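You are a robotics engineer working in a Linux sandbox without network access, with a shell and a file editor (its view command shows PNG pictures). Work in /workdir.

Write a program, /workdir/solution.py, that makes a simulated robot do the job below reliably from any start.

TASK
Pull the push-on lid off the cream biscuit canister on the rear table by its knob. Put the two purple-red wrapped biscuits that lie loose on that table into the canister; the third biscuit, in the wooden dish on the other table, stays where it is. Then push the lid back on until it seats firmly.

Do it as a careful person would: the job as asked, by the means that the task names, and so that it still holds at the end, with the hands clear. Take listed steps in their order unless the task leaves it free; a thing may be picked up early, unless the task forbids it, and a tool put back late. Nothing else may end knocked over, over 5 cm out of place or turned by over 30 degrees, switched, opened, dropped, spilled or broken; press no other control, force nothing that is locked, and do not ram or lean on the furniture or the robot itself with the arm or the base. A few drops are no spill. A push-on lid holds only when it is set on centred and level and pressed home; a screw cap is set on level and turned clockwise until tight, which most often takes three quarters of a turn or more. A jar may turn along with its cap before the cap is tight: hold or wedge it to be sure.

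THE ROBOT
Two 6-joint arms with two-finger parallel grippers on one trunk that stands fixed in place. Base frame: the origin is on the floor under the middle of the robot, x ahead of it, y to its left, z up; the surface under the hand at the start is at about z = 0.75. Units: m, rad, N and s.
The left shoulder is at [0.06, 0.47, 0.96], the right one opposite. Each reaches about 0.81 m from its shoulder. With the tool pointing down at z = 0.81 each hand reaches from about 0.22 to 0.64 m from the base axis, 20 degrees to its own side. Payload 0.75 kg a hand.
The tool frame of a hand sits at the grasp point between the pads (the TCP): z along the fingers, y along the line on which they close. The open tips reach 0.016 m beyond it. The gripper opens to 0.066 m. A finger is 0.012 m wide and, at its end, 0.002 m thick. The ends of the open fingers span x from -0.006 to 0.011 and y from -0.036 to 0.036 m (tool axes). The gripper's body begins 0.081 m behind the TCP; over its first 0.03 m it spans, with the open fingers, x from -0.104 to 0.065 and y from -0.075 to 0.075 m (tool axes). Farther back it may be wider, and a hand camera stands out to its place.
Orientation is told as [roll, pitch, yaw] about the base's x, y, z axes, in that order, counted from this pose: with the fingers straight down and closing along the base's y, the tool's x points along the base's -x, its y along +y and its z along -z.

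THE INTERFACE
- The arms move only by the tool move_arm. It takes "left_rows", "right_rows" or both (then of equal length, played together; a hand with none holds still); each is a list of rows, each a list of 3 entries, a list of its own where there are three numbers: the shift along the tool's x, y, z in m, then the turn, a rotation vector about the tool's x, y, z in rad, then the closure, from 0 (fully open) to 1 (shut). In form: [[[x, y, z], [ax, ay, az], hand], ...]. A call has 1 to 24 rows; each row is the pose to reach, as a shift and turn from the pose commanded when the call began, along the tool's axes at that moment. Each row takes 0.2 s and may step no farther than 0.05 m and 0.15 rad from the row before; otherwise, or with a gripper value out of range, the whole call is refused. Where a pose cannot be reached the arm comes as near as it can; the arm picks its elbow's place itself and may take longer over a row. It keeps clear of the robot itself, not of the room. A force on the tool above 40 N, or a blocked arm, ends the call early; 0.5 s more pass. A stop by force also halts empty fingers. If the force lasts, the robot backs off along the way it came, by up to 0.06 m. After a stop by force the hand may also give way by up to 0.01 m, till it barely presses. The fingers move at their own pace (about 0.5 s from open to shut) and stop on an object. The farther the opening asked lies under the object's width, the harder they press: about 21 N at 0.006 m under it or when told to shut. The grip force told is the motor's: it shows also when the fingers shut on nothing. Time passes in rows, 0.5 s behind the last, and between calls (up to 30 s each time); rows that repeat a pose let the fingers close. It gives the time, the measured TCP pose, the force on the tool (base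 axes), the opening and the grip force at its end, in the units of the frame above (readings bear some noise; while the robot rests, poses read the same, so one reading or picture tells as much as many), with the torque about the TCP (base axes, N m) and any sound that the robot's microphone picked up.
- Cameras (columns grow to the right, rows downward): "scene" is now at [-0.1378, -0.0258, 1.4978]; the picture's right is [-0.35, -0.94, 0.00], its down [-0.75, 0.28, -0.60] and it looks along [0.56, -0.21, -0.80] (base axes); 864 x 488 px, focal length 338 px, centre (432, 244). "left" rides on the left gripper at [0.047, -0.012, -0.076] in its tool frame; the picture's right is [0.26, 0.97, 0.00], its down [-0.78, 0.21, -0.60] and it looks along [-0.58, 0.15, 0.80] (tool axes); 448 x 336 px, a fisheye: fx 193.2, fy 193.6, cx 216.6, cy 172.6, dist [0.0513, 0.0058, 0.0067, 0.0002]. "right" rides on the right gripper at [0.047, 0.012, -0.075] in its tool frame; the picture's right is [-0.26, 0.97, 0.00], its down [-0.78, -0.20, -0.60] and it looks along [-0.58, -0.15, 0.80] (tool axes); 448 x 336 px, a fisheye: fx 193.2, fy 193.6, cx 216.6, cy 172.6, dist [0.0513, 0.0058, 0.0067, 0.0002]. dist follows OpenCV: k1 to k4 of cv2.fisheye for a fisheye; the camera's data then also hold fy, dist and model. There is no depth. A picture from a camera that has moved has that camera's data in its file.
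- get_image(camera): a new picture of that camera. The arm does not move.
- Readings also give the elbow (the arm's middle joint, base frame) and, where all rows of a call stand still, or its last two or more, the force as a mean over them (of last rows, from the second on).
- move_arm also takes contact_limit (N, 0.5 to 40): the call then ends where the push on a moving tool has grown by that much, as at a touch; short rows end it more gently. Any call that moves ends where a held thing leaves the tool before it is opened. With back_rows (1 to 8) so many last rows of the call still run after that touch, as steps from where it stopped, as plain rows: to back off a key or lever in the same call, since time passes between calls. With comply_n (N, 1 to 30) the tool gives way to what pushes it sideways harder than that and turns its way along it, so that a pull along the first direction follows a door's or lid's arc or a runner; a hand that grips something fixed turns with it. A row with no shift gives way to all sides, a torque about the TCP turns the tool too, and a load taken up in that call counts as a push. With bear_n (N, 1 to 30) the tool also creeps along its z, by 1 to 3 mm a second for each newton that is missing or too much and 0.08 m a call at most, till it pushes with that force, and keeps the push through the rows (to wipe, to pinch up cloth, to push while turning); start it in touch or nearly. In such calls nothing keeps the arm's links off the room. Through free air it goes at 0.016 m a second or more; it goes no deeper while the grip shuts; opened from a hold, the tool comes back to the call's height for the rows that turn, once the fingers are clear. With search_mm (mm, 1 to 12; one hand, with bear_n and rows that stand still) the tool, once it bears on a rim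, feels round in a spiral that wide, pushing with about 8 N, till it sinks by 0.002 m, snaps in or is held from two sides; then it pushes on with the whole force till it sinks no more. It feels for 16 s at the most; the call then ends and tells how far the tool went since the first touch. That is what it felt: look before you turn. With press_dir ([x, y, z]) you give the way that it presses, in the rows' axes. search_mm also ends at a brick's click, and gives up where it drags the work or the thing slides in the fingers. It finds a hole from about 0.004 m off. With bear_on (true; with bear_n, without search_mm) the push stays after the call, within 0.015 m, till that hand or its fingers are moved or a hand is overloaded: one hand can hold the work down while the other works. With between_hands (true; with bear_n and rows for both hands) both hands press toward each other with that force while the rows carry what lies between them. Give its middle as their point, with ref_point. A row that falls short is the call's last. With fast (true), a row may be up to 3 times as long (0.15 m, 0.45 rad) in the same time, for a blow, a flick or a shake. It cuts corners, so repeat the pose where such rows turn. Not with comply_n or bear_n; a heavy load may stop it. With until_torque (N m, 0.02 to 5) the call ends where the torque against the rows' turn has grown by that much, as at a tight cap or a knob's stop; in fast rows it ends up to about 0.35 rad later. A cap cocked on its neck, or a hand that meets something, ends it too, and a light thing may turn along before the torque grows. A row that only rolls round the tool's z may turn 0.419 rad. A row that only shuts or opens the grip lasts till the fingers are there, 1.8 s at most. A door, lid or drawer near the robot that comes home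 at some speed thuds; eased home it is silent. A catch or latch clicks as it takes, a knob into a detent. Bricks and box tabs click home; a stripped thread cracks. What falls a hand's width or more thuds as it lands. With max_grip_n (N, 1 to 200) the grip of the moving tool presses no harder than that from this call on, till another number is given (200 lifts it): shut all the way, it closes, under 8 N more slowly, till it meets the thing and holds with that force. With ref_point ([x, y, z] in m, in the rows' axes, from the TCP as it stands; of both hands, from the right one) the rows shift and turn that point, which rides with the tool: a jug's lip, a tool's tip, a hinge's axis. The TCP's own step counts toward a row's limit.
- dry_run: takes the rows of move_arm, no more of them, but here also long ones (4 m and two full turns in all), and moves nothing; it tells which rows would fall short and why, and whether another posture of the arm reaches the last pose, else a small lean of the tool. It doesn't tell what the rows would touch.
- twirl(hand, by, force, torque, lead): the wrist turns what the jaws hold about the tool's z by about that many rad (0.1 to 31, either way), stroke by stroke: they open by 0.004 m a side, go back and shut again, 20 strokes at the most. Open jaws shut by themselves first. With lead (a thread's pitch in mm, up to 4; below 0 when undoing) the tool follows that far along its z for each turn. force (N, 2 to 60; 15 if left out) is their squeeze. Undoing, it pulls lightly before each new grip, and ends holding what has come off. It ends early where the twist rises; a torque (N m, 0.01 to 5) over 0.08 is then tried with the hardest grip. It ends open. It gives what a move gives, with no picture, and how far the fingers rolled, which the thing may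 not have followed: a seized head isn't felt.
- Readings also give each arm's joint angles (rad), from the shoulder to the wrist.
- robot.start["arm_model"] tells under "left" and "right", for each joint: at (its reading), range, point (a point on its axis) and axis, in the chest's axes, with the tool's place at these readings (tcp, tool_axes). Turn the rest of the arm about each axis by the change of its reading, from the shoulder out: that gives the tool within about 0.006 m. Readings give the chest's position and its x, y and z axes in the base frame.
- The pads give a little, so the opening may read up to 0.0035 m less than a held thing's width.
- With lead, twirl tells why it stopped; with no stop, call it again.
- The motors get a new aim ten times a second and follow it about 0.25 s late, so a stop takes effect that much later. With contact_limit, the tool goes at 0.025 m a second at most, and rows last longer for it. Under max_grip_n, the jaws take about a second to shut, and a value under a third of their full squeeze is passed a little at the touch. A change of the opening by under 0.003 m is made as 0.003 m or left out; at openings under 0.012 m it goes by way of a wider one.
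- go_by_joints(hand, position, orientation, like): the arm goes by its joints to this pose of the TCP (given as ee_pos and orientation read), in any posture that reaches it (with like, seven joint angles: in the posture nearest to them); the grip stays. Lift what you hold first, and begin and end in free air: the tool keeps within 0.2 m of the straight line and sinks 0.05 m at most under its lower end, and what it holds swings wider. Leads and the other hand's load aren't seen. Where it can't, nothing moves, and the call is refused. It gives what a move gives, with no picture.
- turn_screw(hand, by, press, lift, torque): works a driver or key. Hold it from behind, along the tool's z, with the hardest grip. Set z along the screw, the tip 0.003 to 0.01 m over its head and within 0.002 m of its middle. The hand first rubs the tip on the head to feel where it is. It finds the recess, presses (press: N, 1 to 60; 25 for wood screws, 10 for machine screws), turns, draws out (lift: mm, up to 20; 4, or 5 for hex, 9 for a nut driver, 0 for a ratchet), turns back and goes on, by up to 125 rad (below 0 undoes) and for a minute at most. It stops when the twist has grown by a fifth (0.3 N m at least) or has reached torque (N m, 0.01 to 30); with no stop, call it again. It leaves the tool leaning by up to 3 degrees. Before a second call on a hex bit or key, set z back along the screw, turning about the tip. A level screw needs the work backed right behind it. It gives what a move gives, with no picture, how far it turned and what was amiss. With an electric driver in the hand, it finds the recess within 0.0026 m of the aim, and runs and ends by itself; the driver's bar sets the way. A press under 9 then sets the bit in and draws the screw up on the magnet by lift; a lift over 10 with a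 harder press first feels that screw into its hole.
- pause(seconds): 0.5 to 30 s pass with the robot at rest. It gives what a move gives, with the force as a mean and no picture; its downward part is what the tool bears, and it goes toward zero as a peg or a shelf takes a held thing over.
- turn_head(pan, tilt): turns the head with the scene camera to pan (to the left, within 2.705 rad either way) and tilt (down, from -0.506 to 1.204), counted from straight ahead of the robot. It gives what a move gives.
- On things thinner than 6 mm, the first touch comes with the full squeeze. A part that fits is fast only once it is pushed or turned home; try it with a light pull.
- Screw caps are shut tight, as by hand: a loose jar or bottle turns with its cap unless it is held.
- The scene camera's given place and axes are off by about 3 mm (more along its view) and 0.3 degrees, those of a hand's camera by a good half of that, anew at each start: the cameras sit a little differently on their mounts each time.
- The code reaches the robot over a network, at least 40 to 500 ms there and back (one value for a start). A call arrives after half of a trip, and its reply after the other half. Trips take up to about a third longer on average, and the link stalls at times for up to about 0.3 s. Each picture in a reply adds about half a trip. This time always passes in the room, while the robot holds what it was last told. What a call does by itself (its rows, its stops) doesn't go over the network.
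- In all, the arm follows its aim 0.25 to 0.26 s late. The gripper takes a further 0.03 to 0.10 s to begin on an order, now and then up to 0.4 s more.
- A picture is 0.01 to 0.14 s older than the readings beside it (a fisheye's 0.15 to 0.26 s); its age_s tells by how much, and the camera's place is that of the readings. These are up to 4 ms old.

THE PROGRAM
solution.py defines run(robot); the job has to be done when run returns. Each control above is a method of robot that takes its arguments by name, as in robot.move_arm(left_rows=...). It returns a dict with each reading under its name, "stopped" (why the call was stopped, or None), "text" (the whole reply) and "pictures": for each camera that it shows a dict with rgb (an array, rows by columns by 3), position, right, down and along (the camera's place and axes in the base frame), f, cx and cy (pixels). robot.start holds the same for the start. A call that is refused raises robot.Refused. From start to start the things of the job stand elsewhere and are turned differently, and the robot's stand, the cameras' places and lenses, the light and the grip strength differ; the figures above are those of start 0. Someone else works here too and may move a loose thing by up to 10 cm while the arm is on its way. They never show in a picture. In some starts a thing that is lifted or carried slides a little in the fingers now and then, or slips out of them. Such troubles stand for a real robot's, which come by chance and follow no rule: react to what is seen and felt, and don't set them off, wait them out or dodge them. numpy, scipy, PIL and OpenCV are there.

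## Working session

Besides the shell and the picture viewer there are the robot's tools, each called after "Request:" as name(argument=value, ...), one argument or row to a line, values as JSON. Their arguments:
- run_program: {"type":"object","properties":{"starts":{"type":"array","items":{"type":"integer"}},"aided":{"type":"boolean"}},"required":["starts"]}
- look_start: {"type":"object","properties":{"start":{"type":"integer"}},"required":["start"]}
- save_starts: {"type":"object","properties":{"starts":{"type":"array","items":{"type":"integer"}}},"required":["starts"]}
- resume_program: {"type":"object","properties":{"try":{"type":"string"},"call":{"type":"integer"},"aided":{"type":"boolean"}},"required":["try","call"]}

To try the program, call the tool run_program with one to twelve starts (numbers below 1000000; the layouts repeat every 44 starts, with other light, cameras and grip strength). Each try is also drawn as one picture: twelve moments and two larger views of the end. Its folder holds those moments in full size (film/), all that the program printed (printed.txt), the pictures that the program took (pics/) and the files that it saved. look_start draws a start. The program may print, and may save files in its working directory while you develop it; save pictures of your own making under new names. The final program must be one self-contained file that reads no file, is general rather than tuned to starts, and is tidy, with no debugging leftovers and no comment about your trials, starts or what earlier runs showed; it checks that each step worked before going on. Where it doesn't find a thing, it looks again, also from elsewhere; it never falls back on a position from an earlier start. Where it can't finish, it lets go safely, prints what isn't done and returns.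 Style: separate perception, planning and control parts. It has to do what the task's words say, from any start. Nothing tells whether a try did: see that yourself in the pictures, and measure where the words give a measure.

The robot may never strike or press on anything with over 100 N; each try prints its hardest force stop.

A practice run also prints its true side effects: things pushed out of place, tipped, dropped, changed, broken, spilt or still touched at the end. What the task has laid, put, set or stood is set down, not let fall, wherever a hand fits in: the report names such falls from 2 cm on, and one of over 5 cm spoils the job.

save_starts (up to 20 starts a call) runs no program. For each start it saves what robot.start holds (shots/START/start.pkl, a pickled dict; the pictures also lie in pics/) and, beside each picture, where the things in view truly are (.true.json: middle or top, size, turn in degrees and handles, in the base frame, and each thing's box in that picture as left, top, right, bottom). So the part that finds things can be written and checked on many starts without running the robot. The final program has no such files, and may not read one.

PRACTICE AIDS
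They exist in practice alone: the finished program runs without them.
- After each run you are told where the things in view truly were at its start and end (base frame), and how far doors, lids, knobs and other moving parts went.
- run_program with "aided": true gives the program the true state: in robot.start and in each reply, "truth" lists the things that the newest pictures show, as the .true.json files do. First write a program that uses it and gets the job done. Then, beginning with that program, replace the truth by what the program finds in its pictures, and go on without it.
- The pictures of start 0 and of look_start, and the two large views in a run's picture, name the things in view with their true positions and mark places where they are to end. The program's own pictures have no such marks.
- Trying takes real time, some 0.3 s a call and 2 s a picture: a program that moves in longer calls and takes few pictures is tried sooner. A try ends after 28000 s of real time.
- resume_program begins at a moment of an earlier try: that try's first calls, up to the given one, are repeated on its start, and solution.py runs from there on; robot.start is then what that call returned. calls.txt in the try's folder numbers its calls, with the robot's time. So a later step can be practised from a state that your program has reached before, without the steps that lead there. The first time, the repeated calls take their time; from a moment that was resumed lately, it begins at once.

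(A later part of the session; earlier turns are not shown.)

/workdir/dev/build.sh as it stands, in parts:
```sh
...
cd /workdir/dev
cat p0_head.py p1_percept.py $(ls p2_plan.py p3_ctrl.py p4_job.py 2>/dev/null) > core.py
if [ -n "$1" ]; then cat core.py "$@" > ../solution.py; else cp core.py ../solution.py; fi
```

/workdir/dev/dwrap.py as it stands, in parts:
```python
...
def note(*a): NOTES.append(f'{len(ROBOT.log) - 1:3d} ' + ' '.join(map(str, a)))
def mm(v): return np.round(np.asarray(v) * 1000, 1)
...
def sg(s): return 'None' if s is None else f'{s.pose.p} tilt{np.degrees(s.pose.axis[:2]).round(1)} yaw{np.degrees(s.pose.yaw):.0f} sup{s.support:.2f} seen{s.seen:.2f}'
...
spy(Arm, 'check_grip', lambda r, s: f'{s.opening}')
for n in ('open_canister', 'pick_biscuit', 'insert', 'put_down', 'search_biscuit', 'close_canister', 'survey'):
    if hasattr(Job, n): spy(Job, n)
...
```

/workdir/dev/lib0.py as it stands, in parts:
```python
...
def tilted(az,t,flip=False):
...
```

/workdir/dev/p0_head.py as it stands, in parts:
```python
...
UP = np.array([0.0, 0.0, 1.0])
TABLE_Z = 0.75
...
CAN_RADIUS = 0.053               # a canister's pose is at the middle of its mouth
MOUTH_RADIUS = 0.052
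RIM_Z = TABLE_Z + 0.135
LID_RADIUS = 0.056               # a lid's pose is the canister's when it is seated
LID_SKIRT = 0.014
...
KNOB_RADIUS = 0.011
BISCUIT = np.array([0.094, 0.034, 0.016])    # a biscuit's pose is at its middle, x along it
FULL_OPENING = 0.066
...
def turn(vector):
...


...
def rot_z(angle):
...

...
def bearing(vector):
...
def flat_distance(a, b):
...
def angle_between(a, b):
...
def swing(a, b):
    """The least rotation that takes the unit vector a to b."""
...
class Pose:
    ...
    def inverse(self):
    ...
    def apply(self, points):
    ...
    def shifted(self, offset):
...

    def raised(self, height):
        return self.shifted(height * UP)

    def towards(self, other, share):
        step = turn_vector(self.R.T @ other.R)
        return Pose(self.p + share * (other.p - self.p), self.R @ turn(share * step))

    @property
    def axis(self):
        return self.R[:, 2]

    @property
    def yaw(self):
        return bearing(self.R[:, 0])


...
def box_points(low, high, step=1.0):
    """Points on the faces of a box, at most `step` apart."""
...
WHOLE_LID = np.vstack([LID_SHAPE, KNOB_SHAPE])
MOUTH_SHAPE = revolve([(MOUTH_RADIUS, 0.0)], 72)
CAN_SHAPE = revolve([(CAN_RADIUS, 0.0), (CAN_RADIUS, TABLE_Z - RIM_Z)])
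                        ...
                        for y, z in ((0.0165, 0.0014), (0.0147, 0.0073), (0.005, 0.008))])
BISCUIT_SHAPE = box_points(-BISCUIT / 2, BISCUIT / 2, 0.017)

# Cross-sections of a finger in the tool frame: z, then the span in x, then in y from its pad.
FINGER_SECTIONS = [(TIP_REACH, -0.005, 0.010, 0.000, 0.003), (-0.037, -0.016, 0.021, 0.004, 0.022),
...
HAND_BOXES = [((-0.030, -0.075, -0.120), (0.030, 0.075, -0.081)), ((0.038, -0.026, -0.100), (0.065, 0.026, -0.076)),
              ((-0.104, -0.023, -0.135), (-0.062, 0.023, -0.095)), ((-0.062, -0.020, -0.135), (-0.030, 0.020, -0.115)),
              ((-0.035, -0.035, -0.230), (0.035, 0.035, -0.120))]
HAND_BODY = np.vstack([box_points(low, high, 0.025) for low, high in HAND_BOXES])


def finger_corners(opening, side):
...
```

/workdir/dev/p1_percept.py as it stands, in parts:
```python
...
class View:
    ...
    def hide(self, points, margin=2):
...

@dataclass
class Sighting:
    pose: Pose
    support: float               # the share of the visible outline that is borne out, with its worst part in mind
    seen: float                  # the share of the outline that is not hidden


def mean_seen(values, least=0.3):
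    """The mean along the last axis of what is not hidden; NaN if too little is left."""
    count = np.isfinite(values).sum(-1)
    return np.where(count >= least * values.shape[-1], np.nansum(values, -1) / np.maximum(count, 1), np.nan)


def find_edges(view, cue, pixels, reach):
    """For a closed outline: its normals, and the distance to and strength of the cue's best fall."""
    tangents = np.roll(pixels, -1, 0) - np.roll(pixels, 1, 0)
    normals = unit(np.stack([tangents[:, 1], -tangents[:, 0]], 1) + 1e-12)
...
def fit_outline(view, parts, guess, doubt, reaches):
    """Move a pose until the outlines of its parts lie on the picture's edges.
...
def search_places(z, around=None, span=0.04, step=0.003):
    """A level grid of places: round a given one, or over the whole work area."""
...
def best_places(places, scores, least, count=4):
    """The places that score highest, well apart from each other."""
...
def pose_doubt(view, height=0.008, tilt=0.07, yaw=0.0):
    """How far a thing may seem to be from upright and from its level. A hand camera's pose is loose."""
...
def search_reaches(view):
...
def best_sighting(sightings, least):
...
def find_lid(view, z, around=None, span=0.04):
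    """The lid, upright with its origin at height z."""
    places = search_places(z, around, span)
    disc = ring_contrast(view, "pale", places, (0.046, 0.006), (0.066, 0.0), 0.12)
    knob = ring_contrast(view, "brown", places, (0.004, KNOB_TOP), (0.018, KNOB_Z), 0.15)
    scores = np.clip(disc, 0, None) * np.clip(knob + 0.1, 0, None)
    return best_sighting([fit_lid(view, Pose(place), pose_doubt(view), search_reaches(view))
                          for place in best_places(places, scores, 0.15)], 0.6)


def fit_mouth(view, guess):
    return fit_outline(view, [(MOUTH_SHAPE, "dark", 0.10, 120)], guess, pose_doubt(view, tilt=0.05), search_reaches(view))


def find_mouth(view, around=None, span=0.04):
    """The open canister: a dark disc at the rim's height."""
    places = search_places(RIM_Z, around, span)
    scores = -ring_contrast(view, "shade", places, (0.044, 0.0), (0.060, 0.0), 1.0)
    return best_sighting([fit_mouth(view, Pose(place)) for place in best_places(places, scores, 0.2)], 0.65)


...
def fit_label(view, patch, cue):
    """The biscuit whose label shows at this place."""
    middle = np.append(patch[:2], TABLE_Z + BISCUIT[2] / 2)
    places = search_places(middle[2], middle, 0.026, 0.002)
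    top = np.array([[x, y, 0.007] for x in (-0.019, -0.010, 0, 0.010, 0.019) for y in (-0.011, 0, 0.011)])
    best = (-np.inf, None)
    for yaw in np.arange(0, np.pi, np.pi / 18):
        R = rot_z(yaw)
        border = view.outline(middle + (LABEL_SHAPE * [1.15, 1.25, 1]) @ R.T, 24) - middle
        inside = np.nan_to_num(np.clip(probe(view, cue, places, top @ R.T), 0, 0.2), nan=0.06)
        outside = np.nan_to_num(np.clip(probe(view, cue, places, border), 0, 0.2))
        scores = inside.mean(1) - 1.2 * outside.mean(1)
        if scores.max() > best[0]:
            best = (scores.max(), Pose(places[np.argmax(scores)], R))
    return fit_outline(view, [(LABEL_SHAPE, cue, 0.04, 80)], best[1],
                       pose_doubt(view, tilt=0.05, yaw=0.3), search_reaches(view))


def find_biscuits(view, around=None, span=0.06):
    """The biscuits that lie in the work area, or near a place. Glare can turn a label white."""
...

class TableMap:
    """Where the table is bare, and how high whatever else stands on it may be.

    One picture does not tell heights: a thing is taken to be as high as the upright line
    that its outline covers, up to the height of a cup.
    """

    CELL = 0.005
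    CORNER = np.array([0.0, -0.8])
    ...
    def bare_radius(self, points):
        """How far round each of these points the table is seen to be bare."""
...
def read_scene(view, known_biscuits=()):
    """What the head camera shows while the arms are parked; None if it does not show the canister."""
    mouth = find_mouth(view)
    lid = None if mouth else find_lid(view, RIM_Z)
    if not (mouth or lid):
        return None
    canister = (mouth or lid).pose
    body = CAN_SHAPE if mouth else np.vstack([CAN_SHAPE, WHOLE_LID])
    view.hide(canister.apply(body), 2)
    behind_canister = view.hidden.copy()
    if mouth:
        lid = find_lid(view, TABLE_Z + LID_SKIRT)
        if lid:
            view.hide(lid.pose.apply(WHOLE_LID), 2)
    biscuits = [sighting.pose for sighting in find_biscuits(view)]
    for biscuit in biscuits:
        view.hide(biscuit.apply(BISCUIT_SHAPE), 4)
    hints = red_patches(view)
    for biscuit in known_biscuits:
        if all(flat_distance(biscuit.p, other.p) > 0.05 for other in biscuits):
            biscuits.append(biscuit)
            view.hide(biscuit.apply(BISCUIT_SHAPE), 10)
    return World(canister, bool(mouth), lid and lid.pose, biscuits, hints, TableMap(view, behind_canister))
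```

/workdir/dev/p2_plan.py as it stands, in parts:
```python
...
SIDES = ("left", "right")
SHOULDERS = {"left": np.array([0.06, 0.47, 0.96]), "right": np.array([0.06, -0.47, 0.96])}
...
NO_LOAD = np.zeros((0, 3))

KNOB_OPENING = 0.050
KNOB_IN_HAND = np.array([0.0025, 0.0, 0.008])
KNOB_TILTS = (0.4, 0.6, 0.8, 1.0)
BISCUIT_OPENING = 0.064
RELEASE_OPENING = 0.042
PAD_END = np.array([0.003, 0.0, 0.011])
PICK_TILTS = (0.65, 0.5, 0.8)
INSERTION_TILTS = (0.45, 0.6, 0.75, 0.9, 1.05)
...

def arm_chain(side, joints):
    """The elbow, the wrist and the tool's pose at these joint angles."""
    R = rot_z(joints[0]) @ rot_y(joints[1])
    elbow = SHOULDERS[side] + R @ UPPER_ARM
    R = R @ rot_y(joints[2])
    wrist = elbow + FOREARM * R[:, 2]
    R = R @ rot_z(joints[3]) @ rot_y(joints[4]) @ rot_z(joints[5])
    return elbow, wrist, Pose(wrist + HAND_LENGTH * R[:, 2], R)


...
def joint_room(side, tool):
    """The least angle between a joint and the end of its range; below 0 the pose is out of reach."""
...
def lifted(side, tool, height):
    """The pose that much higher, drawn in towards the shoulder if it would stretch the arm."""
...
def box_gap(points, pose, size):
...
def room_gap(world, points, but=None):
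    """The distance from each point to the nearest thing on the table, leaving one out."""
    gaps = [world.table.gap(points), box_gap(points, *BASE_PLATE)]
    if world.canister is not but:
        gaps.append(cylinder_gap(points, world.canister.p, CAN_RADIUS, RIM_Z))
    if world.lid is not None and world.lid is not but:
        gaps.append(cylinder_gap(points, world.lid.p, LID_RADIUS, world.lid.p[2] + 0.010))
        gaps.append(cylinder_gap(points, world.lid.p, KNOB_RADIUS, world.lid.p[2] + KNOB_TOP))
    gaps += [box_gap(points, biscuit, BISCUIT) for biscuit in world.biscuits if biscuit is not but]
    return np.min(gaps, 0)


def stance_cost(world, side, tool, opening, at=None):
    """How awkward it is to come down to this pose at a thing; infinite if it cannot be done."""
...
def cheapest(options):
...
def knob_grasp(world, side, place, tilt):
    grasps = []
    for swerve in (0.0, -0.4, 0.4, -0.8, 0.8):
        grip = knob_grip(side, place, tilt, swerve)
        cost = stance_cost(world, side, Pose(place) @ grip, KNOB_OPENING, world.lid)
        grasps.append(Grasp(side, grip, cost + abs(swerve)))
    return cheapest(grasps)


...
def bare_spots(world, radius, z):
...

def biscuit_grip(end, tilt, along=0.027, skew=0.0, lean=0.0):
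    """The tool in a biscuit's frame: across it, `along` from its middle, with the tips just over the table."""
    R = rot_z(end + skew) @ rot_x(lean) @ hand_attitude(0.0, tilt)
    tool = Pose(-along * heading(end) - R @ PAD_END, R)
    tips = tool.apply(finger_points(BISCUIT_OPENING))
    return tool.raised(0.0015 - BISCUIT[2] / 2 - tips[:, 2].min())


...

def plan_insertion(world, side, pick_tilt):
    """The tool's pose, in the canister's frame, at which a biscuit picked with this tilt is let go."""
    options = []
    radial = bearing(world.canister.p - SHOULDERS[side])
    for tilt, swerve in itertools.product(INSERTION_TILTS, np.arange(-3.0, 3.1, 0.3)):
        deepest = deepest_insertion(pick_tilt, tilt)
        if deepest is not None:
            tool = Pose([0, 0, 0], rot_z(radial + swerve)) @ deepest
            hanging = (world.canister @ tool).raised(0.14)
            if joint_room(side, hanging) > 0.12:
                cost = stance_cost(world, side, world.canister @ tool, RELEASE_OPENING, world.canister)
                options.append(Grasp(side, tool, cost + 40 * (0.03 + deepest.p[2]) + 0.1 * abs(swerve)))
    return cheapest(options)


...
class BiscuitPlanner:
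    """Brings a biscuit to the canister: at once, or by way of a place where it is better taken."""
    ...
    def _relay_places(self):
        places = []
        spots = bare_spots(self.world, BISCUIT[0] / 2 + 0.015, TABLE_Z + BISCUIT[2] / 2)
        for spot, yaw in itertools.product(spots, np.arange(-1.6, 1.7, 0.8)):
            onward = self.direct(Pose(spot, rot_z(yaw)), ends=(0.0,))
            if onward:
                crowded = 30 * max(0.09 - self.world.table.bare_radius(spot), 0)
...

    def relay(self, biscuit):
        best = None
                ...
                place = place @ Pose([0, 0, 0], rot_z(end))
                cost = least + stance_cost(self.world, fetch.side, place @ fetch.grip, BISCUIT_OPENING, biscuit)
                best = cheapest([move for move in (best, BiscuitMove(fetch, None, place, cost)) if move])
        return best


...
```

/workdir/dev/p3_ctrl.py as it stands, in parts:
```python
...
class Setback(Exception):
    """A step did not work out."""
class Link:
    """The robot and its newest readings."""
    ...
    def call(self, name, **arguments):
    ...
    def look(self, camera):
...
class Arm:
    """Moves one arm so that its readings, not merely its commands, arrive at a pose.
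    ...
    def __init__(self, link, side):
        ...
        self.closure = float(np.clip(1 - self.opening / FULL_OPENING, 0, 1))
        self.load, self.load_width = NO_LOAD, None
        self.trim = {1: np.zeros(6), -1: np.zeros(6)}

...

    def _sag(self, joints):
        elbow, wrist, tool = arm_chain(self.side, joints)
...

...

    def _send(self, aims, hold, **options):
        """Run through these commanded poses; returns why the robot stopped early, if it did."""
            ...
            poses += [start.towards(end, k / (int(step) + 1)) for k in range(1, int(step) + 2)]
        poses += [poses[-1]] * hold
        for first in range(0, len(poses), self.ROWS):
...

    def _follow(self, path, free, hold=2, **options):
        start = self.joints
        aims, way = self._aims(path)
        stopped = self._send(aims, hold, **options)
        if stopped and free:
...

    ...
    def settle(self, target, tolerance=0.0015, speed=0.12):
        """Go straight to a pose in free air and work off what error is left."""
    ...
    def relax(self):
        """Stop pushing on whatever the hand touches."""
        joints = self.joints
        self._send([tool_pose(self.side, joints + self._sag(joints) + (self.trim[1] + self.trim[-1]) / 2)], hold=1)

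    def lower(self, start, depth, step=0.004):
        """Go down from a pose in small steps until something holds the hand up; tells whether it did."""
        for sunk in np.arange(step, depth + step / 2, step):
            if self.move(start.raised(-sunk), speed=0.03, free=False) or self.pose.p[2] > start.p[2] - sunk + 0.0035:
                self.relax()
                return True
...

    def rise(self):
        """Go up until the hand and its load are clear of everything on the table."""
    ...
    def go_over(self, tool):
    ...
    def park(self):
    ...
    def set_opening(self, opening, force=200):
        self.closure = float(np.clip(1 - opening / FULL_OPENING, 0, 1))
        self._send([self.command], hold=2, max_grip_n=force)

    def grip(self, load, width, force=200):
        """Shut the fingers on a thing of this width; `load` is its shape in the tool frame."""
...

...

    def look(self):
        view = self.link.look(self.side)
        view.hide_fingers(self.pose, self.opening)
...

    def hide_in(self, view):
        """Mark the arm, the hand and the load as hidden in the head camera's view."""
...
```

```bash
cd /workdir/dev && python - <<'E'
s=open('p0_head.py').read()
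s=s.replace("MOUTH_RADIUS = 0.052","MOUTH_RADIUS = 0.0505")
s=s.replace("""# Cross-sections of a finger""","""
@dataclass
class Kind:
    \"\"\"What has to be known to handle a thing.\"\"\"
    shape: np.ndarray
    radius: float                # of the table that it covers
    rest_z: float                # of its origin when it lies on the table
    width: float                 # where it is gripped
    opening: float               # of the fingers that go round it
    squeeze: float


LID = Kind(WHOLE_LID, LID_RADIUS, TABLE_Z + LID_SKIRT, 2 * KNOB_RADIUS, 0.050, 200)
BISCUIT = Kind(BISCUIT_SHAPE, BISCUIT_SIZE[0] / 2, TABLE_Z + BISCUIT_SIZE[2] / 2, BISCUIT_SIZE[1], 0.064, 10)

# Cross-sections of a finger""")
s=s.replace("BISCUIT = np.array([0.094, 0.034, 0.016])    #","BISCUIT_SIZE = np.array([0.094, 0.034, 0.016])    #").replace("box_points(-BISCUIT / 2, BISCUIT / 2","box_points(-BISCUIT_SIZE / 2, BISCUIT_SIZE / 2")
s=s.replace("HAND_BODY = np.vstack([box_points(low, high, 0.025) for low, high in HAND_BOXES])\n","HAND_BODY = np.vstack([box_points(low, high, 0.025) for low, high in HAND_BOXES])\nHAND_CAMERA = np.array([0.047, 0.0, -0.076])\n")
open('p0_head.py','w').write(s)

s=open('p1_percept.py').read()
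s=s.replace("TABLE_Z + BISCUIT[2] / 2","BISCUIT.rest_z").replace("find_lid(view, TABLE_Z + LID_SKIRT)","find_lid(view, LID.rest_z)")
s=s.replace("for place in best_places(places, scores, 0.15)], 0.6)","for place in best_places(places, scores, 0.15)], 0.67)")
s=s.replace('''def fit_mouth(view, guess):
    return fit_outline(view, [(MOUTH_SHAPE, "dark", 0.10, 120)], guess, pose_doubt(view, tilt=0.05), search_reaches(view))
''','''def fit_mouth(view, guess, doubt):
    return fit_outline(view, [(MOUTH_SHAPE, "dark", 0.10, 120)], guess, doubt, search_reaches(view))
''').replace("    return best_sighting([fit_mouth(view, Pose(place)) for place in best_places(places, scores, 0.2)], 0.65)",
"    return best_sighting([fit_mouth(view, Pose(place), pose_doubt(view, tilt=0.05))\n                          for place in best_places(places, scores, 0.2)], 0.65)")
s=s.replace('''class TableMap:''','''def as_met(seen, tool, grip):
    """Where a thing, seen from this tool pose, will seem to be once the hand has come to its grip.

    The hand's readings are off by a turn, which shows as a tilt of the thing. The way
    that is left to go is off by the same turn.
    """
    target = seen @ grip
    way = swing(seen.axis, UP) @ (target.p - tool.p)
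    return seen.shifted(tool.p + way - target.p)


class TableMap:''')
open('p1_percept.py','w').write(s)

s=open('p2_plan.py').read()
s=s.replace("KNOB_OPENING = 0.050\n","").replace("BISCUIT_OPENING = 0.064\n","").replace("KNOB_OPENING","LID.opening").replace("BISCUIT_OPENING","BISCUIT.opening")
s=s.replace("box_gap(points, biscuit, BISCUIT)","box_gap(points, biscuit, BISCUIT_SIZE)").replace("0.0015 - BISCUIT[2] / 2","0.0015 - BISCUIT_SIZE[2] / 2")
s=s.replace("bare_spots(self.world, BISCUIT[0] / 2 + 0.015, TABLE_Z + BISCUIT[2] / 2)","bare_spots(self.world, BISCUIT)")
a=s.index("@dataclass\nclass LidMove"); b=s.index("def biscuit_grip")
s=s[:a]+'''def bare_spots(world, kind):
    spots = search_places(kind.rest_z, step=0.03)
    return spots[world.table.bare_radius(spots) >= kind.radius + 0.012]


def plan_rest(world, side, kind, grip):
    """The tool's pose for setting a held thing down on a bare spot, out of the way of the hands."""
    spots = bare_spots(world, kind)
    costs = 30 * np.maximum(kind.radius + 0.035 - world.table.bare_radius(spots), 0)
    costs += 10 * np.maximum(np.linalg.norm((spots - SHOULDERS[side])[:, :2], axis=1) - 0.55, 0)
    for thing in [world.canister] + world.biscuits:
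        costs += 8 * np.maximum(0.24 - np.linalg.norm((spots - thing.p)[:, :2], axis=1), 0)
    options = []
    for k in np.argsort(costs)[:40]:
        if len(options) >= 8 * len(SWERVES) and cheapest(options):
            break
        for swerve in SWERVES:
            tool = Pose(spots[k]) @ facing(grip, bearing(spots[k] - SHOULDERS[side]) + swerve)
            options.append(Stance(side, tool, costs[k] + abs(swerve) + stance_cost(world, side, tool, kind.opening)))
    return cheapest(options)


@dataclass
class LidMove:
    fetch: Stance                # in the frame of the lid
    leave: Stance
    cost: float


def plan_lid_move(world, plan_leaving):
    """Which hand takes the lid, and how, so that it can also leave it well."""
    moves = []
    for side, tilt in itertools.product(SIDES, KNOB_TILTS):
        fetch = knob_grasp(world, side, world.lid.p, tilt)
        leave = fetch and plan_leaving(fetch, tilt)
        if leave:
            moves.append(LidMove(fetch, leave, fetch.cost + leave.cost + 0.5 * (tilt - KNOB_TILTS[0])))
    return cheapest(moves)


def plan_opening(world):
    return plan_lid_move(world, lambda fetch, tilt: plan_rest(world, fetch.side, LID, fetch.tool))


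def plan_closing(world):
    return plan_lid_move(world, lambda fetch, tilt: knob_grasp(world, fetch.side, world.canister.p, tilt))


'''+s[b:]
s=s.replace('''@dataclass
class Grasp:
    side: str
    grip: Pose                   # the tool in the frame of the thing
    cost: float
''','''@dataclass
class Stance:
    side: str
    tool: Pose                   # in the frame of the thing that the hand is at, if there is one
    cost: float
''').replace("Grasp(","Stance(").replace(": Grasp  ",": Stance ").replace(": Grasp",": Stance").replace("fetch.grip","fetch.tool")
s=s.replace("for swerve in (0.0, -0.4, 0.4, -0.8, 0.8):","for swerve in SWERVES:").replace("KNOB_IN_HAND = ","SWERVES = (0.0, -0.4, 0.4, -0.8, 0.8)\nKNOB_IN_HAND = ")
s=s.replace('''def arm_chain(''','''def azimuth_of(tool):
    """The way that a hand with its camera low is tilted."""
    return bearing(tool.R[:, 1]) - np.pi / 2


def facing(grip, azimuth):
    """The same grip, turned about the vertical through the thing."""
    return Pose([0, 0, 0], rot_z(azimuth - azimuth_of(grip))) @ grip


def arm_chain(''')
s=s.replace('''def plan_insertion(''','''def mouth_lookout(insertion):
    """The tool, in the frame of the mouth, drawn back so far that the camera sees it past the load."""
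    tool = insertion.raised(HANGING_HEIGHT)
    eye, ray = tool.apply(HAND_CAMERA), tool.R @ [-0.15, 0, 1]
    return tool.shifted(ray * eye[2] / ray[2] - eye)


def plan_insertion(''')
s=s.replace('''            hanging = (world.canister @ tool).raised(0.14)
            if joint_room(side, hanging) > 0.12:''','''            above = (tool.raised(HANGING_HEIGHT + 0.015), mouth_lookout(tool))
            if min(joint_room(side, world.canister @ pose) for pose in above) > 0.12:''')
s=s.replace("RELEASE_OPENING = 0.042\n","RELEASE_OPENING = 0.042\nHANGING_HEIGHT = 0.125           # over the place of release: there a biscuit clears the rim\n")
open('p2_plan.py','w').write(s)

s=open('p3_ctrl.py').read()
s=s.replace("        self.load, self.load_width = NO_LOAD, None\n        self.trim","        self.held = None         # the kind of thing in the fingers\n        self.hold = None         # the tool in that thing's frame\n        self.trim")
s=s.replace('''    def _sag(self''','''    @property
    def load(self):
        """The held thing's points in the tool frame."""
        return self.hold.inverse().apply(self.held.shape) if self.held else NO_LOAD

    def _sag(self''')
a=s.index("    def grip(self"); b=s.index("    def look(self):\n        view = self.link.look(self.side)")
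s=s[:a]+'''    def grip(self, kind, hold):
        self.set_opening(0.0, kind.squeeze)
        self.held, self.hold = kind, hold
        self.check_grip()

    def has_grip(self):
        return self.held is not None and -0.006 < self.opening - self.held.width < 0.012

    def check_grip(self):
        if not self.has_grip():
            raise Setback(f"the {self.side} hand does not hold what it should")

    def release(self, opening):
        self.held = self.hold = None
        self.set_opening(opening)

'''+s[b:]
s=s.replace('''        for sunk in np.arange(step, depth + step / 2, step):
            if self.move(start.raised(-sunk), speed=0.03, free=False) or self.pose.p[2] > start.p[2] - sunk + 0.0035:
''','''        for sunk in np.linspace(0, depth, int(np.ceil(depth / step)) + 1)[1:]:
            if self.move(start.raised(-sunk), speed=0.03, free=False) or self.pose.p[2] > start.p[2] - sunk + 0.005:
''').replace("step=0.004","step=0.005")
s=s.replace("self._send([self.command], hold=2, max_grip_n=force)","self._send([self.command], repeats=2, max_grip_n=force)").replace("def _send(self, aims, hold,","def _send(self, aims, repeats,").replace("poses += [poses[-1]] * hold","poses += [poses[-1]] * repeats").replace("free, hold=2,","free, repeats=2,").replace("self._send(aims, hold,","self._send(aims, repeats,").replace("], hold=1)","], repeats=1)")
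open('p3_ctrl.py','w').write(s)
E
cat > p4_job.py <<'E'
# ======================================================================================
# The job
# ======================================================================================

BISCUIT_COUNT = 2


class Job:
    """Looks at the table, takes the step that is due, and looks again."""

    def __init__(self, robot):
        self.link = Link(robot)
        self.arms = {side: Arm(self.link, side) for side in SIDES}
        self.world = None
        self.found_biscuits = []         # those that only a hand camera has shown
        self.stowed = 0
        self.seated = False

    # ---- looking ----

    def survey(self):
        for arm in self.arms.values():
            arm.park()
        for pan, tilt in ((0.0, 0.95), (0.25, 0.85), (-0.25, 1.05)):
            if np.abs(np.subtract(self.link.readings["head pan, tilt"], (pan, tilt))).max() > 0.02:
                self.link.call("turn_head", pan=pan, tilt=tilt)
                self.link.call("pause", seconds=0.5)
            self.world = read_scene(self.link.look("scene"), self.found_biscuits)
            if self.world:
                return
        raise Setback("the canister is not in sight")

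    def search_biscuit(self):
        """Look over the table with the hand cameras, first where the head camera sees badly."""
        canister = self.world.canister.p
        places = self.world.hints[:3] + [canister + [0.15, 0, 0]]
        places += [np.array([x, y, TABLE_Z]) for y in (0.3, 0.1, -0.1, -0.3) for x in (0.35, 0.6)]
        for place in places:
            side, pose = lookout(self.world, place)
            self.take(side).go_over(pose)
            self.arms[side].settle(pose, tolerance=0.01)
            view = self.arms[side].look()
            view.hide(self.world.canister.apply(CAN_SHAPE))
            self.found_biscuits = [sighting.pose for sighting in find_biscuits(view, place, 0.2)][:1]
            if self.found_biscuits:
                return
        raise Setback("a biscuit is not in sight")

    def check_canister(self):
        """Make sure with the head camera, as far as the arm lets it see, that the canister has stayed."""
        view = self.link.look("scene")
        for arm in self.arms.values():
            arm.hide_in(view)
        known = self.world.canister
        sighting = fit_mouth(view, known, pose_doubt(view))
        if sighting.seen > 0.3 and (sighting.support < 0.5 or flat_distance(sighting.pose.p, known.p) > 0.004):
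            raise Setback("the canister has moved")

    def home_in(self, arm, thing, grip, lookouts, find):
        """Find a thing anew from each lookout (in its frame), as the arm's own readings have it."""
        for lookout in lookouts:
            arm.settle(lookout(thing), tolerance=0.004)
            view = arm.look()
            if arm.held:
                view.hide(arm.pose.apply(arm.load), 6)
            sighting = find(view, thing)
            if sighting is None or flat_distance(sighting.pose.p, thing.p) > 0.04:
                raise Setback("a thing is not where it was seen")
            thing = as_met(sighting.pose, arm.pose, grip)
        return thing

    def come_down(self, arm, thing, grip, heights, find):
        arm.go_over(thing @ grip)
        lookouts = [lambda thing, h=h: lifted(arm.side, thing @ grip, h) for h in heights]
        return self.home_in(arm, thing, grip, lookouts, find)

    # ---- handling ----

    def take(self, side):
        """The arm on this side, with the other one out of its way."""
        for other in self.arms.values():
            if other.side != side:
                other.park()
        return self.arms[side]

    def pick_lid(self, grasp):
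        arm = self.take(grasp.side)
        arm.set_opening(LID.opening)
        lid = self.come_down(arm, self.world.lid, grasp.tool, (0.07, 0.025),
                             lambda view, near: find_lid(view, near.p[2], near.p))
        target = lid @ grasp.tool
        arm.settle(target.raised(0.004), speed=0.04)
        arm.move(target, speed=0.02, free=False)
        arm.grip(LID, lid.inverse() @ arm.pose)
        start = arm.pose
        arm.move(start.raised(0.02), speed=0.015, free=False)
        arm.move(start.raised(0.04), speed=0.04, free=False)
        arm.check_grip()
        return arm

    def put_down(self, arm, tool):
        arm.go_over(tool)
        arm.check_grip()
        arm.move(lifted(arm.side, tool, 0.09), tool.raised(0.025))
        arm.lower(tool.raised(0.025), 0.055)
        arm.release(arm.held.opening)
        arm.rise()

    def open_canister(self):
        move = plan_opening(self.world)
        if move is None:
            raise Setback("no way was found to take the lid off")
        self.put_down(self.pick_lid(move.fetch), move.leave.tool)

    def pick_biscuit(self, biscuit, grasp):
        def find(view, near):
            for sighting in find_biscuits(view, near.p):
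                turned = (sighting.pose.yaw - near.yaw + np.pi / 2) % np.pi - np.pi / 2
                if abs(turned) < 0.3:
                    ends_swapped = sighting.pose.R[:, 0] @ near.R[:, 0] < 0
                    return Sighting(sighting.pose @ Pose([0, 0, 0], rot_z(np.pi * ends_swapped)), 1, 1)
            return None

        arm = self.take(grasp.side)
        arm.set_opening(BISCUIT.opening)
        arm.go_over(biscuit @ grasp.tool)
        self.check_canister()
        self.found_biscuits = []
        target = self.come_down(arm, biscuit, grasp.tool, (0.10, 0.035), find) @ grasp.tool
        arm.settle(target.raised(0.018), speed=0.05)
        arm.move(target, speed=0.025, free=False)
        if arm.pose.p[2] > target.p[2] + 0.002:
            arm.relax()
        arm.grip(BISCUIT, grasp.tool)
        arm.move(arm.pose.raised(0.03), speed=0.05, free=False)
        arm.check_grip()
        return arm

    def insert(self, arm, grip):
        """Hang the held biscuit into the canister and let it go."""
        lookout = self.world.canister @ mouth_lookout(grip)
        arm.go_over(lookout)
        arm.check_grip()
        mouth = self.home_in(arm, self.world.canister, grip, [lambda mouth: lookout],
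                             lambda view, near: find_mouth(view, near.p))
        target = mouth @ grip
        arm.settle(target.raised(HANGING_HEIGHT), tolerance=0.004)
        if arm.lower(target.raised(HANGING_HEIGHT), HANGING_HEIGHT - 0.035, step=0.015):
            raise Setback("the biscuit does not go into the canister")
        view = arm.look()
        view.hide(arm.pose.apply(arm.load), 6)
        sighting = fit_mouth(view, mouth, [0.01, 0.01, 0.003, 0.02, 0.02, 0])
        note('refit', sg(sighting), mm(sighting.pose.p - mouth.p))
        if sighting.support < 0.4:
            raise Setback("the biscuit does not hang in the canister")
        target = sighting.pose @ grip
        arm.lower(target.raised(0.035), 0.035, step=0.012)
        arm.check_grip()
        arm.release(RELEASE_OPENING)
        self.stowed += 1
        self.link.call("pause", seconds=0.5)
        arm.move(arm.pose.raised(0.05), speed=0.05, free=False)
        arm.rise()

    def move_biscuit(self):
        planner = BiscuitPlanner(self.world)
        for plan in (planner.direct, planner.relay):
            moves = [(plan(biscuit), biscuit) for biscuit in self.world.biscuits]
            moves = [(move, biscuit) for move, biscuit in moves if move]
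            if moves:
                move, biscuit = min(moves, key=lambda pair: pair[0].cost)
                break
        else:
            raise Setback("no way was found to take a biscuit")
        arm = self.pick_biscuit(biscuit, move.fetch)
        if move.insertion:
            self.insert(arm, move.insertion.tool)
        else:
            self.put_down(arm, move.place @ move.fetch.tool)

    def set_aside(self, arm):
        """After a setback: put down what the hand still holds."""
        rest = plan_rest(self.world, arm.side, arm.held, arm.hold)
        if rest is None:
            raise Setback("no place was found to put a thing down")
        self.put_down(arm, rest.tool)

    def step(self):
        for arm in self.arms.values():
            if arm.held and not arm.has_grip():
                arm.release(arm.held.opening)
        self.survey()
        holders = [arm for arm in self.arms.values() if arm.held]
        if holders:
            self.set_aside(holders[0])
        elif self.stowed >= BISCUIT_COUNT and not self.world.biscuits:
            self.close_canister()
        elif not self.world.is_open:
            self.open_canister()
        elif self.world.biscuits:
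            self.move_biscuit()
        else:
            self.search_biscuit()


E
cat > d_fill.py <<'E'
class Stop(Exception): pass
def _close(self):
    move = plan_closing(self.world); arm = self.take(move.leave.side); arm.set_opening(FULL_OPENING)
    note('closing', move.leave.side, np.degrees(angle_between(move.leave.tool.axis, -UP)).round())
    self.come_down(arm, self.world.canister, move.leave.tool, (0.07, 0.025, 0.0), lambda view, near: find_mouth(view, near.p))
    arm.park()
    self.seated = True
Job.close_canister = _close
def main(robot):
    job = Job(robot)
    for _ in range(12):
        try: job.step()
        except Setback as e: print(len(ROBOT.log) - 1, e)
        if job.seated: break
E
sed -i "s/for n in ('open_canister', 'pick_biscuit', 'insert', 'put_down', 'search_biscuit', 'close_canister', 'survey')/for n in ('open_canister', 'pick_biscuit', 'insert', 'put_down', 'search_biscuit', 'close_canister', 'survey', 'set_aside')/" dwrap.py
sed -i "s/^spy(Arm, 'check_grip'.*/spy(Arm, 'grip', lambda r, s, *a: f'{s.opening} {tstate()}')/" dwrap.py
./build.sh dwrap.py d_fill.py; cat t_plan.py; python -c "import core"
```

```text
import pickle,json,time,sys,dataclasses
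from core import *
np.set_printoptions(precision=2,suppress=True)
D=pickle.load(open('survey.pkl','rb'))
def tl(g): return round(np.degrees(angle_between(g.grip.axis,-UP)))
for s in (map(int,sys.argv[1].split(',')) if len(sys.argv)>1 else sorted(D)):
    pic,th=D[s]; t0=time.time()
    tb=[Pose(t['centre'],rot_z(np.radians(t['yaw']))) for t in th if 'wrapped' in t['name'] and t['centre'][0]<.9]
    W=read_scene(View(pic),tb)
    m=plan_opening(W)
    if not m: print(s,'no lid plan'); continue
    o=f'{s} lid {m.fetch.side[0]}{tl(m.fetch)} {m.place[:2]} {m.fetch.cost:.1f}/{m.cost:.1f}'
    W.lid=Pose(m.place); W.is_open=True; P=BiscuitPlanner(W)
    for b in W.biscuits:
        d=P.direct(b)
        if d: o+=f' | D {d.fetch.side[0]}{tl(d.fetch)} c{d.fetch.cost:.1f} ins {tl(d.insertion)} z{d.insertion.grip.p[2]*1000:.0f} c{d.insertion.cost:.1f}'
        else:
            d=P.relay(b)
            o+=' | NONE' if not d else f' | R {d.fetch.side[0]}{tl(d.fetch)} c{d.fetch.cost:.1f} {d.place.p[:2]} c{d.cost:.1f}'
    print(o,'%.0fs'%(time.time()-t0))
```

```bash
cd /workdir/dev && sed -i 's/g.grip.axis/g.tool.axis/; s/{m.place\[:2\]}/{m.leave.tool.p[:2]}/; s/W.lid=Pose(m.place)/W.lid=Pose((m.leave.tool@m.fetch.tool.inverse()).p)/; s/d.insertion.grip.p/d.insertion.tool.p/' t_plan.py && sed -i "s/^    for b in W.biscuits:/    c=plan_closing(W); o+=' cl '+(f'{c.fetch.side[0]}{tl(c.leave)} {c.cost:.1f}' if c else 'NONE')\n    for b in W.biscuits:/" t_plan.py && (python t_plan.py $(seq -s, 0 15) > /tmp/a.txt & python t_plan.py $(seq -s, 16 31) > /tmp/b.txt; wait; cat /tmp/a.txt /tmp/b.txt)
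```

```text
0 lid r23 [ 0.59 -0.4 ] 0.0/0.0 cl r23 0.3 | D r29 c1.5 ins 26 z-14 c0.7 | D l29 c0.6 ins 26 z-14 c0.7 2s
1 lid r23 [ 0.38 -0.43] 0.0/0.8 cl r23 1.1 | D l29 c2.0 ins 26 z-14 c0.7 | R l0 c0.1 [0.32 0.17] c1.2 5s
2 lid l23 [0.56 0.23] 0.0/0.1 cl l23 0.3 | R r17 c0.4 [ 0.44 -0.31] c1.3 | D l37 c0.0 ins 34 z-10 c0.9 4s
3 lid r46 [ 0.44 -0.43] 0.0/1.0 cl r46 1.4 | R r0 c0.0 [ 0.47 -0.19] c1.8 | D l37 c0.0 ins 52 z0 c1.3 5s
4 lid r46 [ 0.53 -0.4 ] 0.0/0.8 cl r46 1.2 | D r37 c0.1 ins 52 z0 c1.5 | D l37 c0.0 ins 52 z0 c1.3 2s
5 lid l23 [0.32 0.17] 0.0/1.0 cl l23 1.1 | R l0 c1.0 [0.38 0.23] c2.0 | D l29 c1.5 ins 26 z-14 c0.7 3s
6 lid r46 [ 0.56 -0.43] 0.6/1.4 cl r46 1.8 | R r17 c0.0 [ 0.47 -0.13] c2.4 | R l17 c0.2 [0.32 0.26] c1.8 5s
7 lid l23 [0.56 0.29] 0.0/0.0 cl l23 0.3 | D r37 c0.0 ins 34 z-10 c0.9 | R l0 c0.2 [0.47 0.26] c1.1 5s
8 lid l23 [0.62 0.38] 0.0/0.2 cl l23 0.3 | R r33 c2.0 [ 0.35 -0.31] c3.6 | R l0 c0.0 [0.56 0.32] c1.0 8s
9 lid r23 [ 0.41 -0.43] 0.0/0.8 cl r23 1.1 | D r37 c0.2 ins 26 z-14 c0.7 | R r46 c2.0 [0.38 0.05] c3.1 3s
10 lid l23 [0.32 0.17] 0.0/2.2 cl l23 1.1 | D l29 c1.4 ins 26 z-14 c0.7 | D l37 c0.8 ins 26 z-14 c0.7 1s
11 lid r34 [ 0.53 -0.43] 0.0/0.9 cl r34 1.3 | D r37 c0.0 ins 43 z-4 c1.2 | D l37 c0.1 ins 26 z-14 c0.7 2s
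12 lid r34 [ 0.41 -0.04] 0.0/0.9 cl r34 1.1 | D r37 c0.0 ins 52 z0 c1.4 | R l32 c0.6 [0.38 0.11] c2.9 3s
13 lid r23 [ 0.62 -0.43] 0.0/0.1 cl r23 0.3 | D r37 c0.0 ins 26 z-14 c0.7 | D l29 c0.2 ins 26 z-14 c0.7 2s
14 lid r23 [ 0.56 -0.46] 0.0/0.6 cl r23 0.5 | D r29 c0.2 ins 26 z-14 c0.7 | D r37 c0.3 ins 26 z-14 c0.7 1s
15 lid l23 [0.56 0.29] 0.0/0.0 cl l23 0.3 | D r37 c0.0 ins 34 z-10 c0.9 | D l37 c0.0 ins 34 z-10 c0.9 1s
16 lid l23 [ 0.32 -0.01] 0.0/0.9 cl l23 0.3 | R l0 c0.0 [0.32 0.08] c1.2 | D l29 c0.3 ins 26 z-14 c0.7 3s
17 lid r46 [ 0.56 -0.4 ] 0.1/0.9 cl r46 1.3 | D r46 c0.4 ins 52 z2 c1.7 | R l33 c3.2 [0.47 0.2 ] c4.9 5s
18 lid r23 [ 0.5 -0.4] 0.0/0.6 cl r23 0.9 | D r37 c0.0 ins 26 z-14 c0.7 | R l46 c2.7 [ 0.38 -0.04] c3.6 3s
19 lid r46 [ 0.44 -0.43] 0.0/1.0 cl r46 1.4 | D r29 c0.7 ins 52 z0 c1.4 | D l37 c0.0 ins 52 z0 c1.6 1s
20 lid r23 [ 0.56 -0.46] 0.0/0.2 cl r23 0.5 | D r37 c0.0 ins 26 z-14 c0.7 | D l46 c0.6 ins 52 z2 c1.7 1s
21 lid r23 [ 0.59 -0.43] 0.0/0.0 cl r23 0.3 | D r37 c0.0 ins 34 z-10 c0.9 | D l46 c0.2 ins 52 z2 c1.6 2s
22 lid l23 [0.56 0.26] 0.0/0.0 cl l23 0.3 | R r0 c0.0 [ 0.44 -0.34] c0.8 | R r33 c2.3 [ 0.44 -0.37] c3.4 8s
23 lid r46 [ 0.53 -0.43] 0.1/0.9 cl r46 1.3 | D r46 c0.2 ins 52 z2 c1.7 | D l37 c1.0 ins 26 z-14 c0.7 2s
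24 lid r23 [ 0.59 -0.43] 0.0/0.0 cl r23 0.3 | D r29 c0.9 ins 34 z-8 c0.9 | R l17 c0.0 [0.53 0.29] c1.3 5s
25 lid r23 [ 0.41 -0.43] 0.0/0.8 cl r23 1.1 | D r37 c0.0 ins 34 z-10 c0.9 | R l0 c0.0 [0.44 0.17] c1.6 5s
26 lid r34 [ 0.41 -0.43] 0.0/0.9 cl r34 1.3 | D r37 c0.0 ins 43 z-4 c1.4 | D l37 c0.9 ins 52 z0 c1.6 1s
27 lid l23 [0.56 0.29] 0.0/0.0 cl l23 0.3 | R r0 c0.0 [ 0.41 -0.31] c0.8 | D l46 c0.2 ins 26 z-16 c0.6 5s
28 lid r46 [ 0.56 -0.43] 0.3/1.1 cl r46 1.5 | D r37 c0.0 ins 60 z8 c2.0 | R l19 c2.3 [0.38 0.23] c3.3 4s
29 lid l23 [0.38 0.11] 0.0/0.9 cl l23 0.6 | R r32 c0.5 [ 0.38 -0.01] c2.5 | R l9 c1.5 [0.38 0.17] c2.9 4s
30 lid l23 [0.59 0.35] 0.0/0.0 cl l23 0.3 | R r17 c0.0 [ 0.35 -0.07] c0.9 | R l0 c0.0 [0.35 0.08] c0.8 9s
31 lid r46 [ 0.56 -0.43] 0.0/0.8 cl r46 1.2 | D r37 c0.0 ins 52 z0 c1.3 | R l0 c0.2 [0.35 0.17] c1.1 5s
```

Request:
run_program(
  starts=[0,1,2,3],
  aided=true,
)

```text
start 0: the program ran to its end; ended at 315 s after 177 calls; force stops 0; side effects: none; picture: runs/018_start0/film.png
truly, at the start (base frame, m): biscuit canister middle [0.333, 0.039, 0.817], turned 61.0 degrees; wrapped biscuit middle [0.313, -0.195, 0.758], turned -47.0 degrees; wrapped biscuit middle [0.356, 0.191, 0.758], turned -179.0 degrees; lid middle [0.333, 0.039, 0.893], turned 61.0 degrees; coffee cup middle [0.453, -0.133, 0.783], turned -55.0 degrees; saucer middle [0.446, -0.123, 0.76], turned 90.0 degrees; glasses case lid middle [0.438, -0.278, 0.779], turned to -0.0 degrees (shut 0.0, open 95.0); glasses case middle [0.438, -0.278, 0.759], turned 114.0 degrees
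truly, at the end (base frame, m): biscuit canister middle [0.333, 0.039, 0.817], turned 61.0 degrees; wrapped biscuit middle [0.333, 0.039, 0.796], turned 120.0 degrees; wrapped biscuit middle [0.333, 0.039, 0.771], turned 168.0 degrees; plastic wrapping film middle [0.458, 0.48, 0.754], its own corners [[0.62, 0.426, 0.758], [0.542, 0.629, 0.754], [0.304, 0.524, 0.762], [0.375, 0.371, 0.782]], 90% lying open; glasses case lid middle [0.438, -0.278, 0.779], turned to -0.0 degrees (shut 0.0, open 95.0); glasses case middle [0.438, -0.278, 0.759], turned 114.0 degrees; lid middle [0.594, -0.399, 0.772], turned 6.0 degrees
truly, parts that move: glasses case lid turns from 0 (shut) to 95 (open) degrees: -0 at the start, -0 to -0 on the way, -0 at the end
111 the right arm was stopped (stopped in row 4 (right hand): the held thing left the tool; the commanded pose is now the measured one)
129 the right arm was stopped (stopped in row 4 (right hand): the held thing left the tool; the commanded pose is now the measured one)

start 1: the program ran to its end; ended at 343 s after 171 calls; force stops 0; side effects: none; picture: runs/018_start1/film.png
truly, at the start (base frame, m): biscuit canister middle [0.357, 0.026, 0.817], turned -76.0 degrees; wrapped biscuit middle [0.273, -0.167, 0.758], turned 87.0 degrees; wrapped biscuit middle [0.467, 0.143, 0.758], turned 33.0 degrees; lid middle [0.357, 0.026, 0.893], turned -76.0 degrees; coffee cup middle [0.59, -0.183, 0.783], turned -55.0 degrees; saucer middle [0.583, -0.173, 0.76], turned 90.0 degrees
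truly, at the end (base frame, m): biscuit canister middle [0.358, 0.026, 0.817], turned -77.0 degrees; wrapped biscuit middle [0.358, 0.026, 0.769], turned -25.0 degrees; wrapped biscuit middle [0.358, 0.026, 0.787], turned 147.0 degrees; lid middle [0.375, -0.427, 0.772], turned -175.0 degrees; plastic wrapping film middle [0.508, 0.43, 0.754], its own corners [[0.67, 0.376, 0.758], [0.592, 0.58, 0.754], [0.354, 0.474, 0.762], [0.425, 0.321, 0.782]], 90% lying open; glasses case lid middle [0.575, -0.328, 0.779], turned to -0.0 degrees (shut 0.0, open 95.0)
truly, parts that move: glasses case lid turns from 0 (shut) to 95 (open) degrees: -0 at the start, -0 to -0 on the way, -0 at the end
89 the left arm was stopped (stopped in row 5 (left hand): the held thing left the tool; the commanded pose is now the measured one)

start 2: the program ran to its end; ended at 283 s after 162 calls; force stops 0; side effects: none; picture: runs/018_start2/film.png
truly, at the start (base frame, m): biscuit canister middle [0.432, -0.034, 0.817], turned 93.0 degrees; wrapped biscuit middle [0.375, -0.182, 0.758], turned 40.0 degrees; wrapped biscuit middle [0.359, 0.114, 0.758], turned 167.0 degrees; lid middle [0.432, -0.034, 0.893], turned 93.0 degrees; coffee cup middle [0.59, -0.183, 0.783], turned -55.0 degrees
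truly, at the end (base frame, m): biscuit canister middle [0.432, -0.033, 0.817], turned 92.0 degrees; wrapped biscuit middle [0.43, -0.034, 0.794], turned -92.0 degrees; wrapped biscuit middle [0.432, -0.033, 0.771], turned -176.0 degrees; plastic wrapping film middle [0.558, 0.43, 0.754], its own corners [[0.72, 0.376, 0.758], [0.642, 0.579, 0.754], [0.404, 0.474, 0.762], [0.475, 0.321, 0.782]], 90% lying open; glasses case lid middle [0.574, -0.328, 0.779], turned to -0.0 degrees (shut 0.0, open 95.0)
truly, parts that move: glasses case lid turns from 0 (shut) to 95 (open) degrees: -0 at the start, -0 to -0 on the way, -0 at the end
50 the left arm was stopped (stopped in row 7 (left hand): the held thing left the tool; the commanded pose is now the measured one)

start 3: the program ran to its end; ended at 341 s after 183 calls; force stops 0; side effects: none; picture: runs/018_start3/film.png
truly, at the start (base frame, m): biscuit canister middle [0.553, 0.015, 0.817], turned -113.0 degrees; wrapped biscuit middle [0.338, -0.137, 0.758], turned 63.0 degrees; wrapped biscuit middle [0.454, 0.219, 0.758], turned 20.0 degrees; lid middle [0.553, 0.015, 0.893], turned -113.0 degrees
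truly, at the end (base frame, m): biscuit canister middle [0.552, 0.015, 0.817], turned -114.0 degrees; wrapped biscuit middle [0.552, 0.015, 0.77], turned 144.0 degrees; lid middle [0.457, -0.443, 0.772], turned 161.0 degrees; plastic wrapping film middle [0.508, 0.48, 0.754], its own corners [[0.669, 0.426, 0.758], [0.592, 0.63, 0.754], [0.354, 0.524, 0.762], [0.425, 0.371, 0.782]], 90% lying open
truly, parts that move: glasses case lid turns from 0 (shut) to 95 (open) degrees: -0 at the start, -0 to -0 on the way, -0 at the end
14 a thing is not where it was seen
56 the left arm was stopped (stopped in row 5 (left hand): the held thing left the tool; the commanded pose is now the measured one)
162 a thing is not where it was seen
171 a thing is not where it was seen
```

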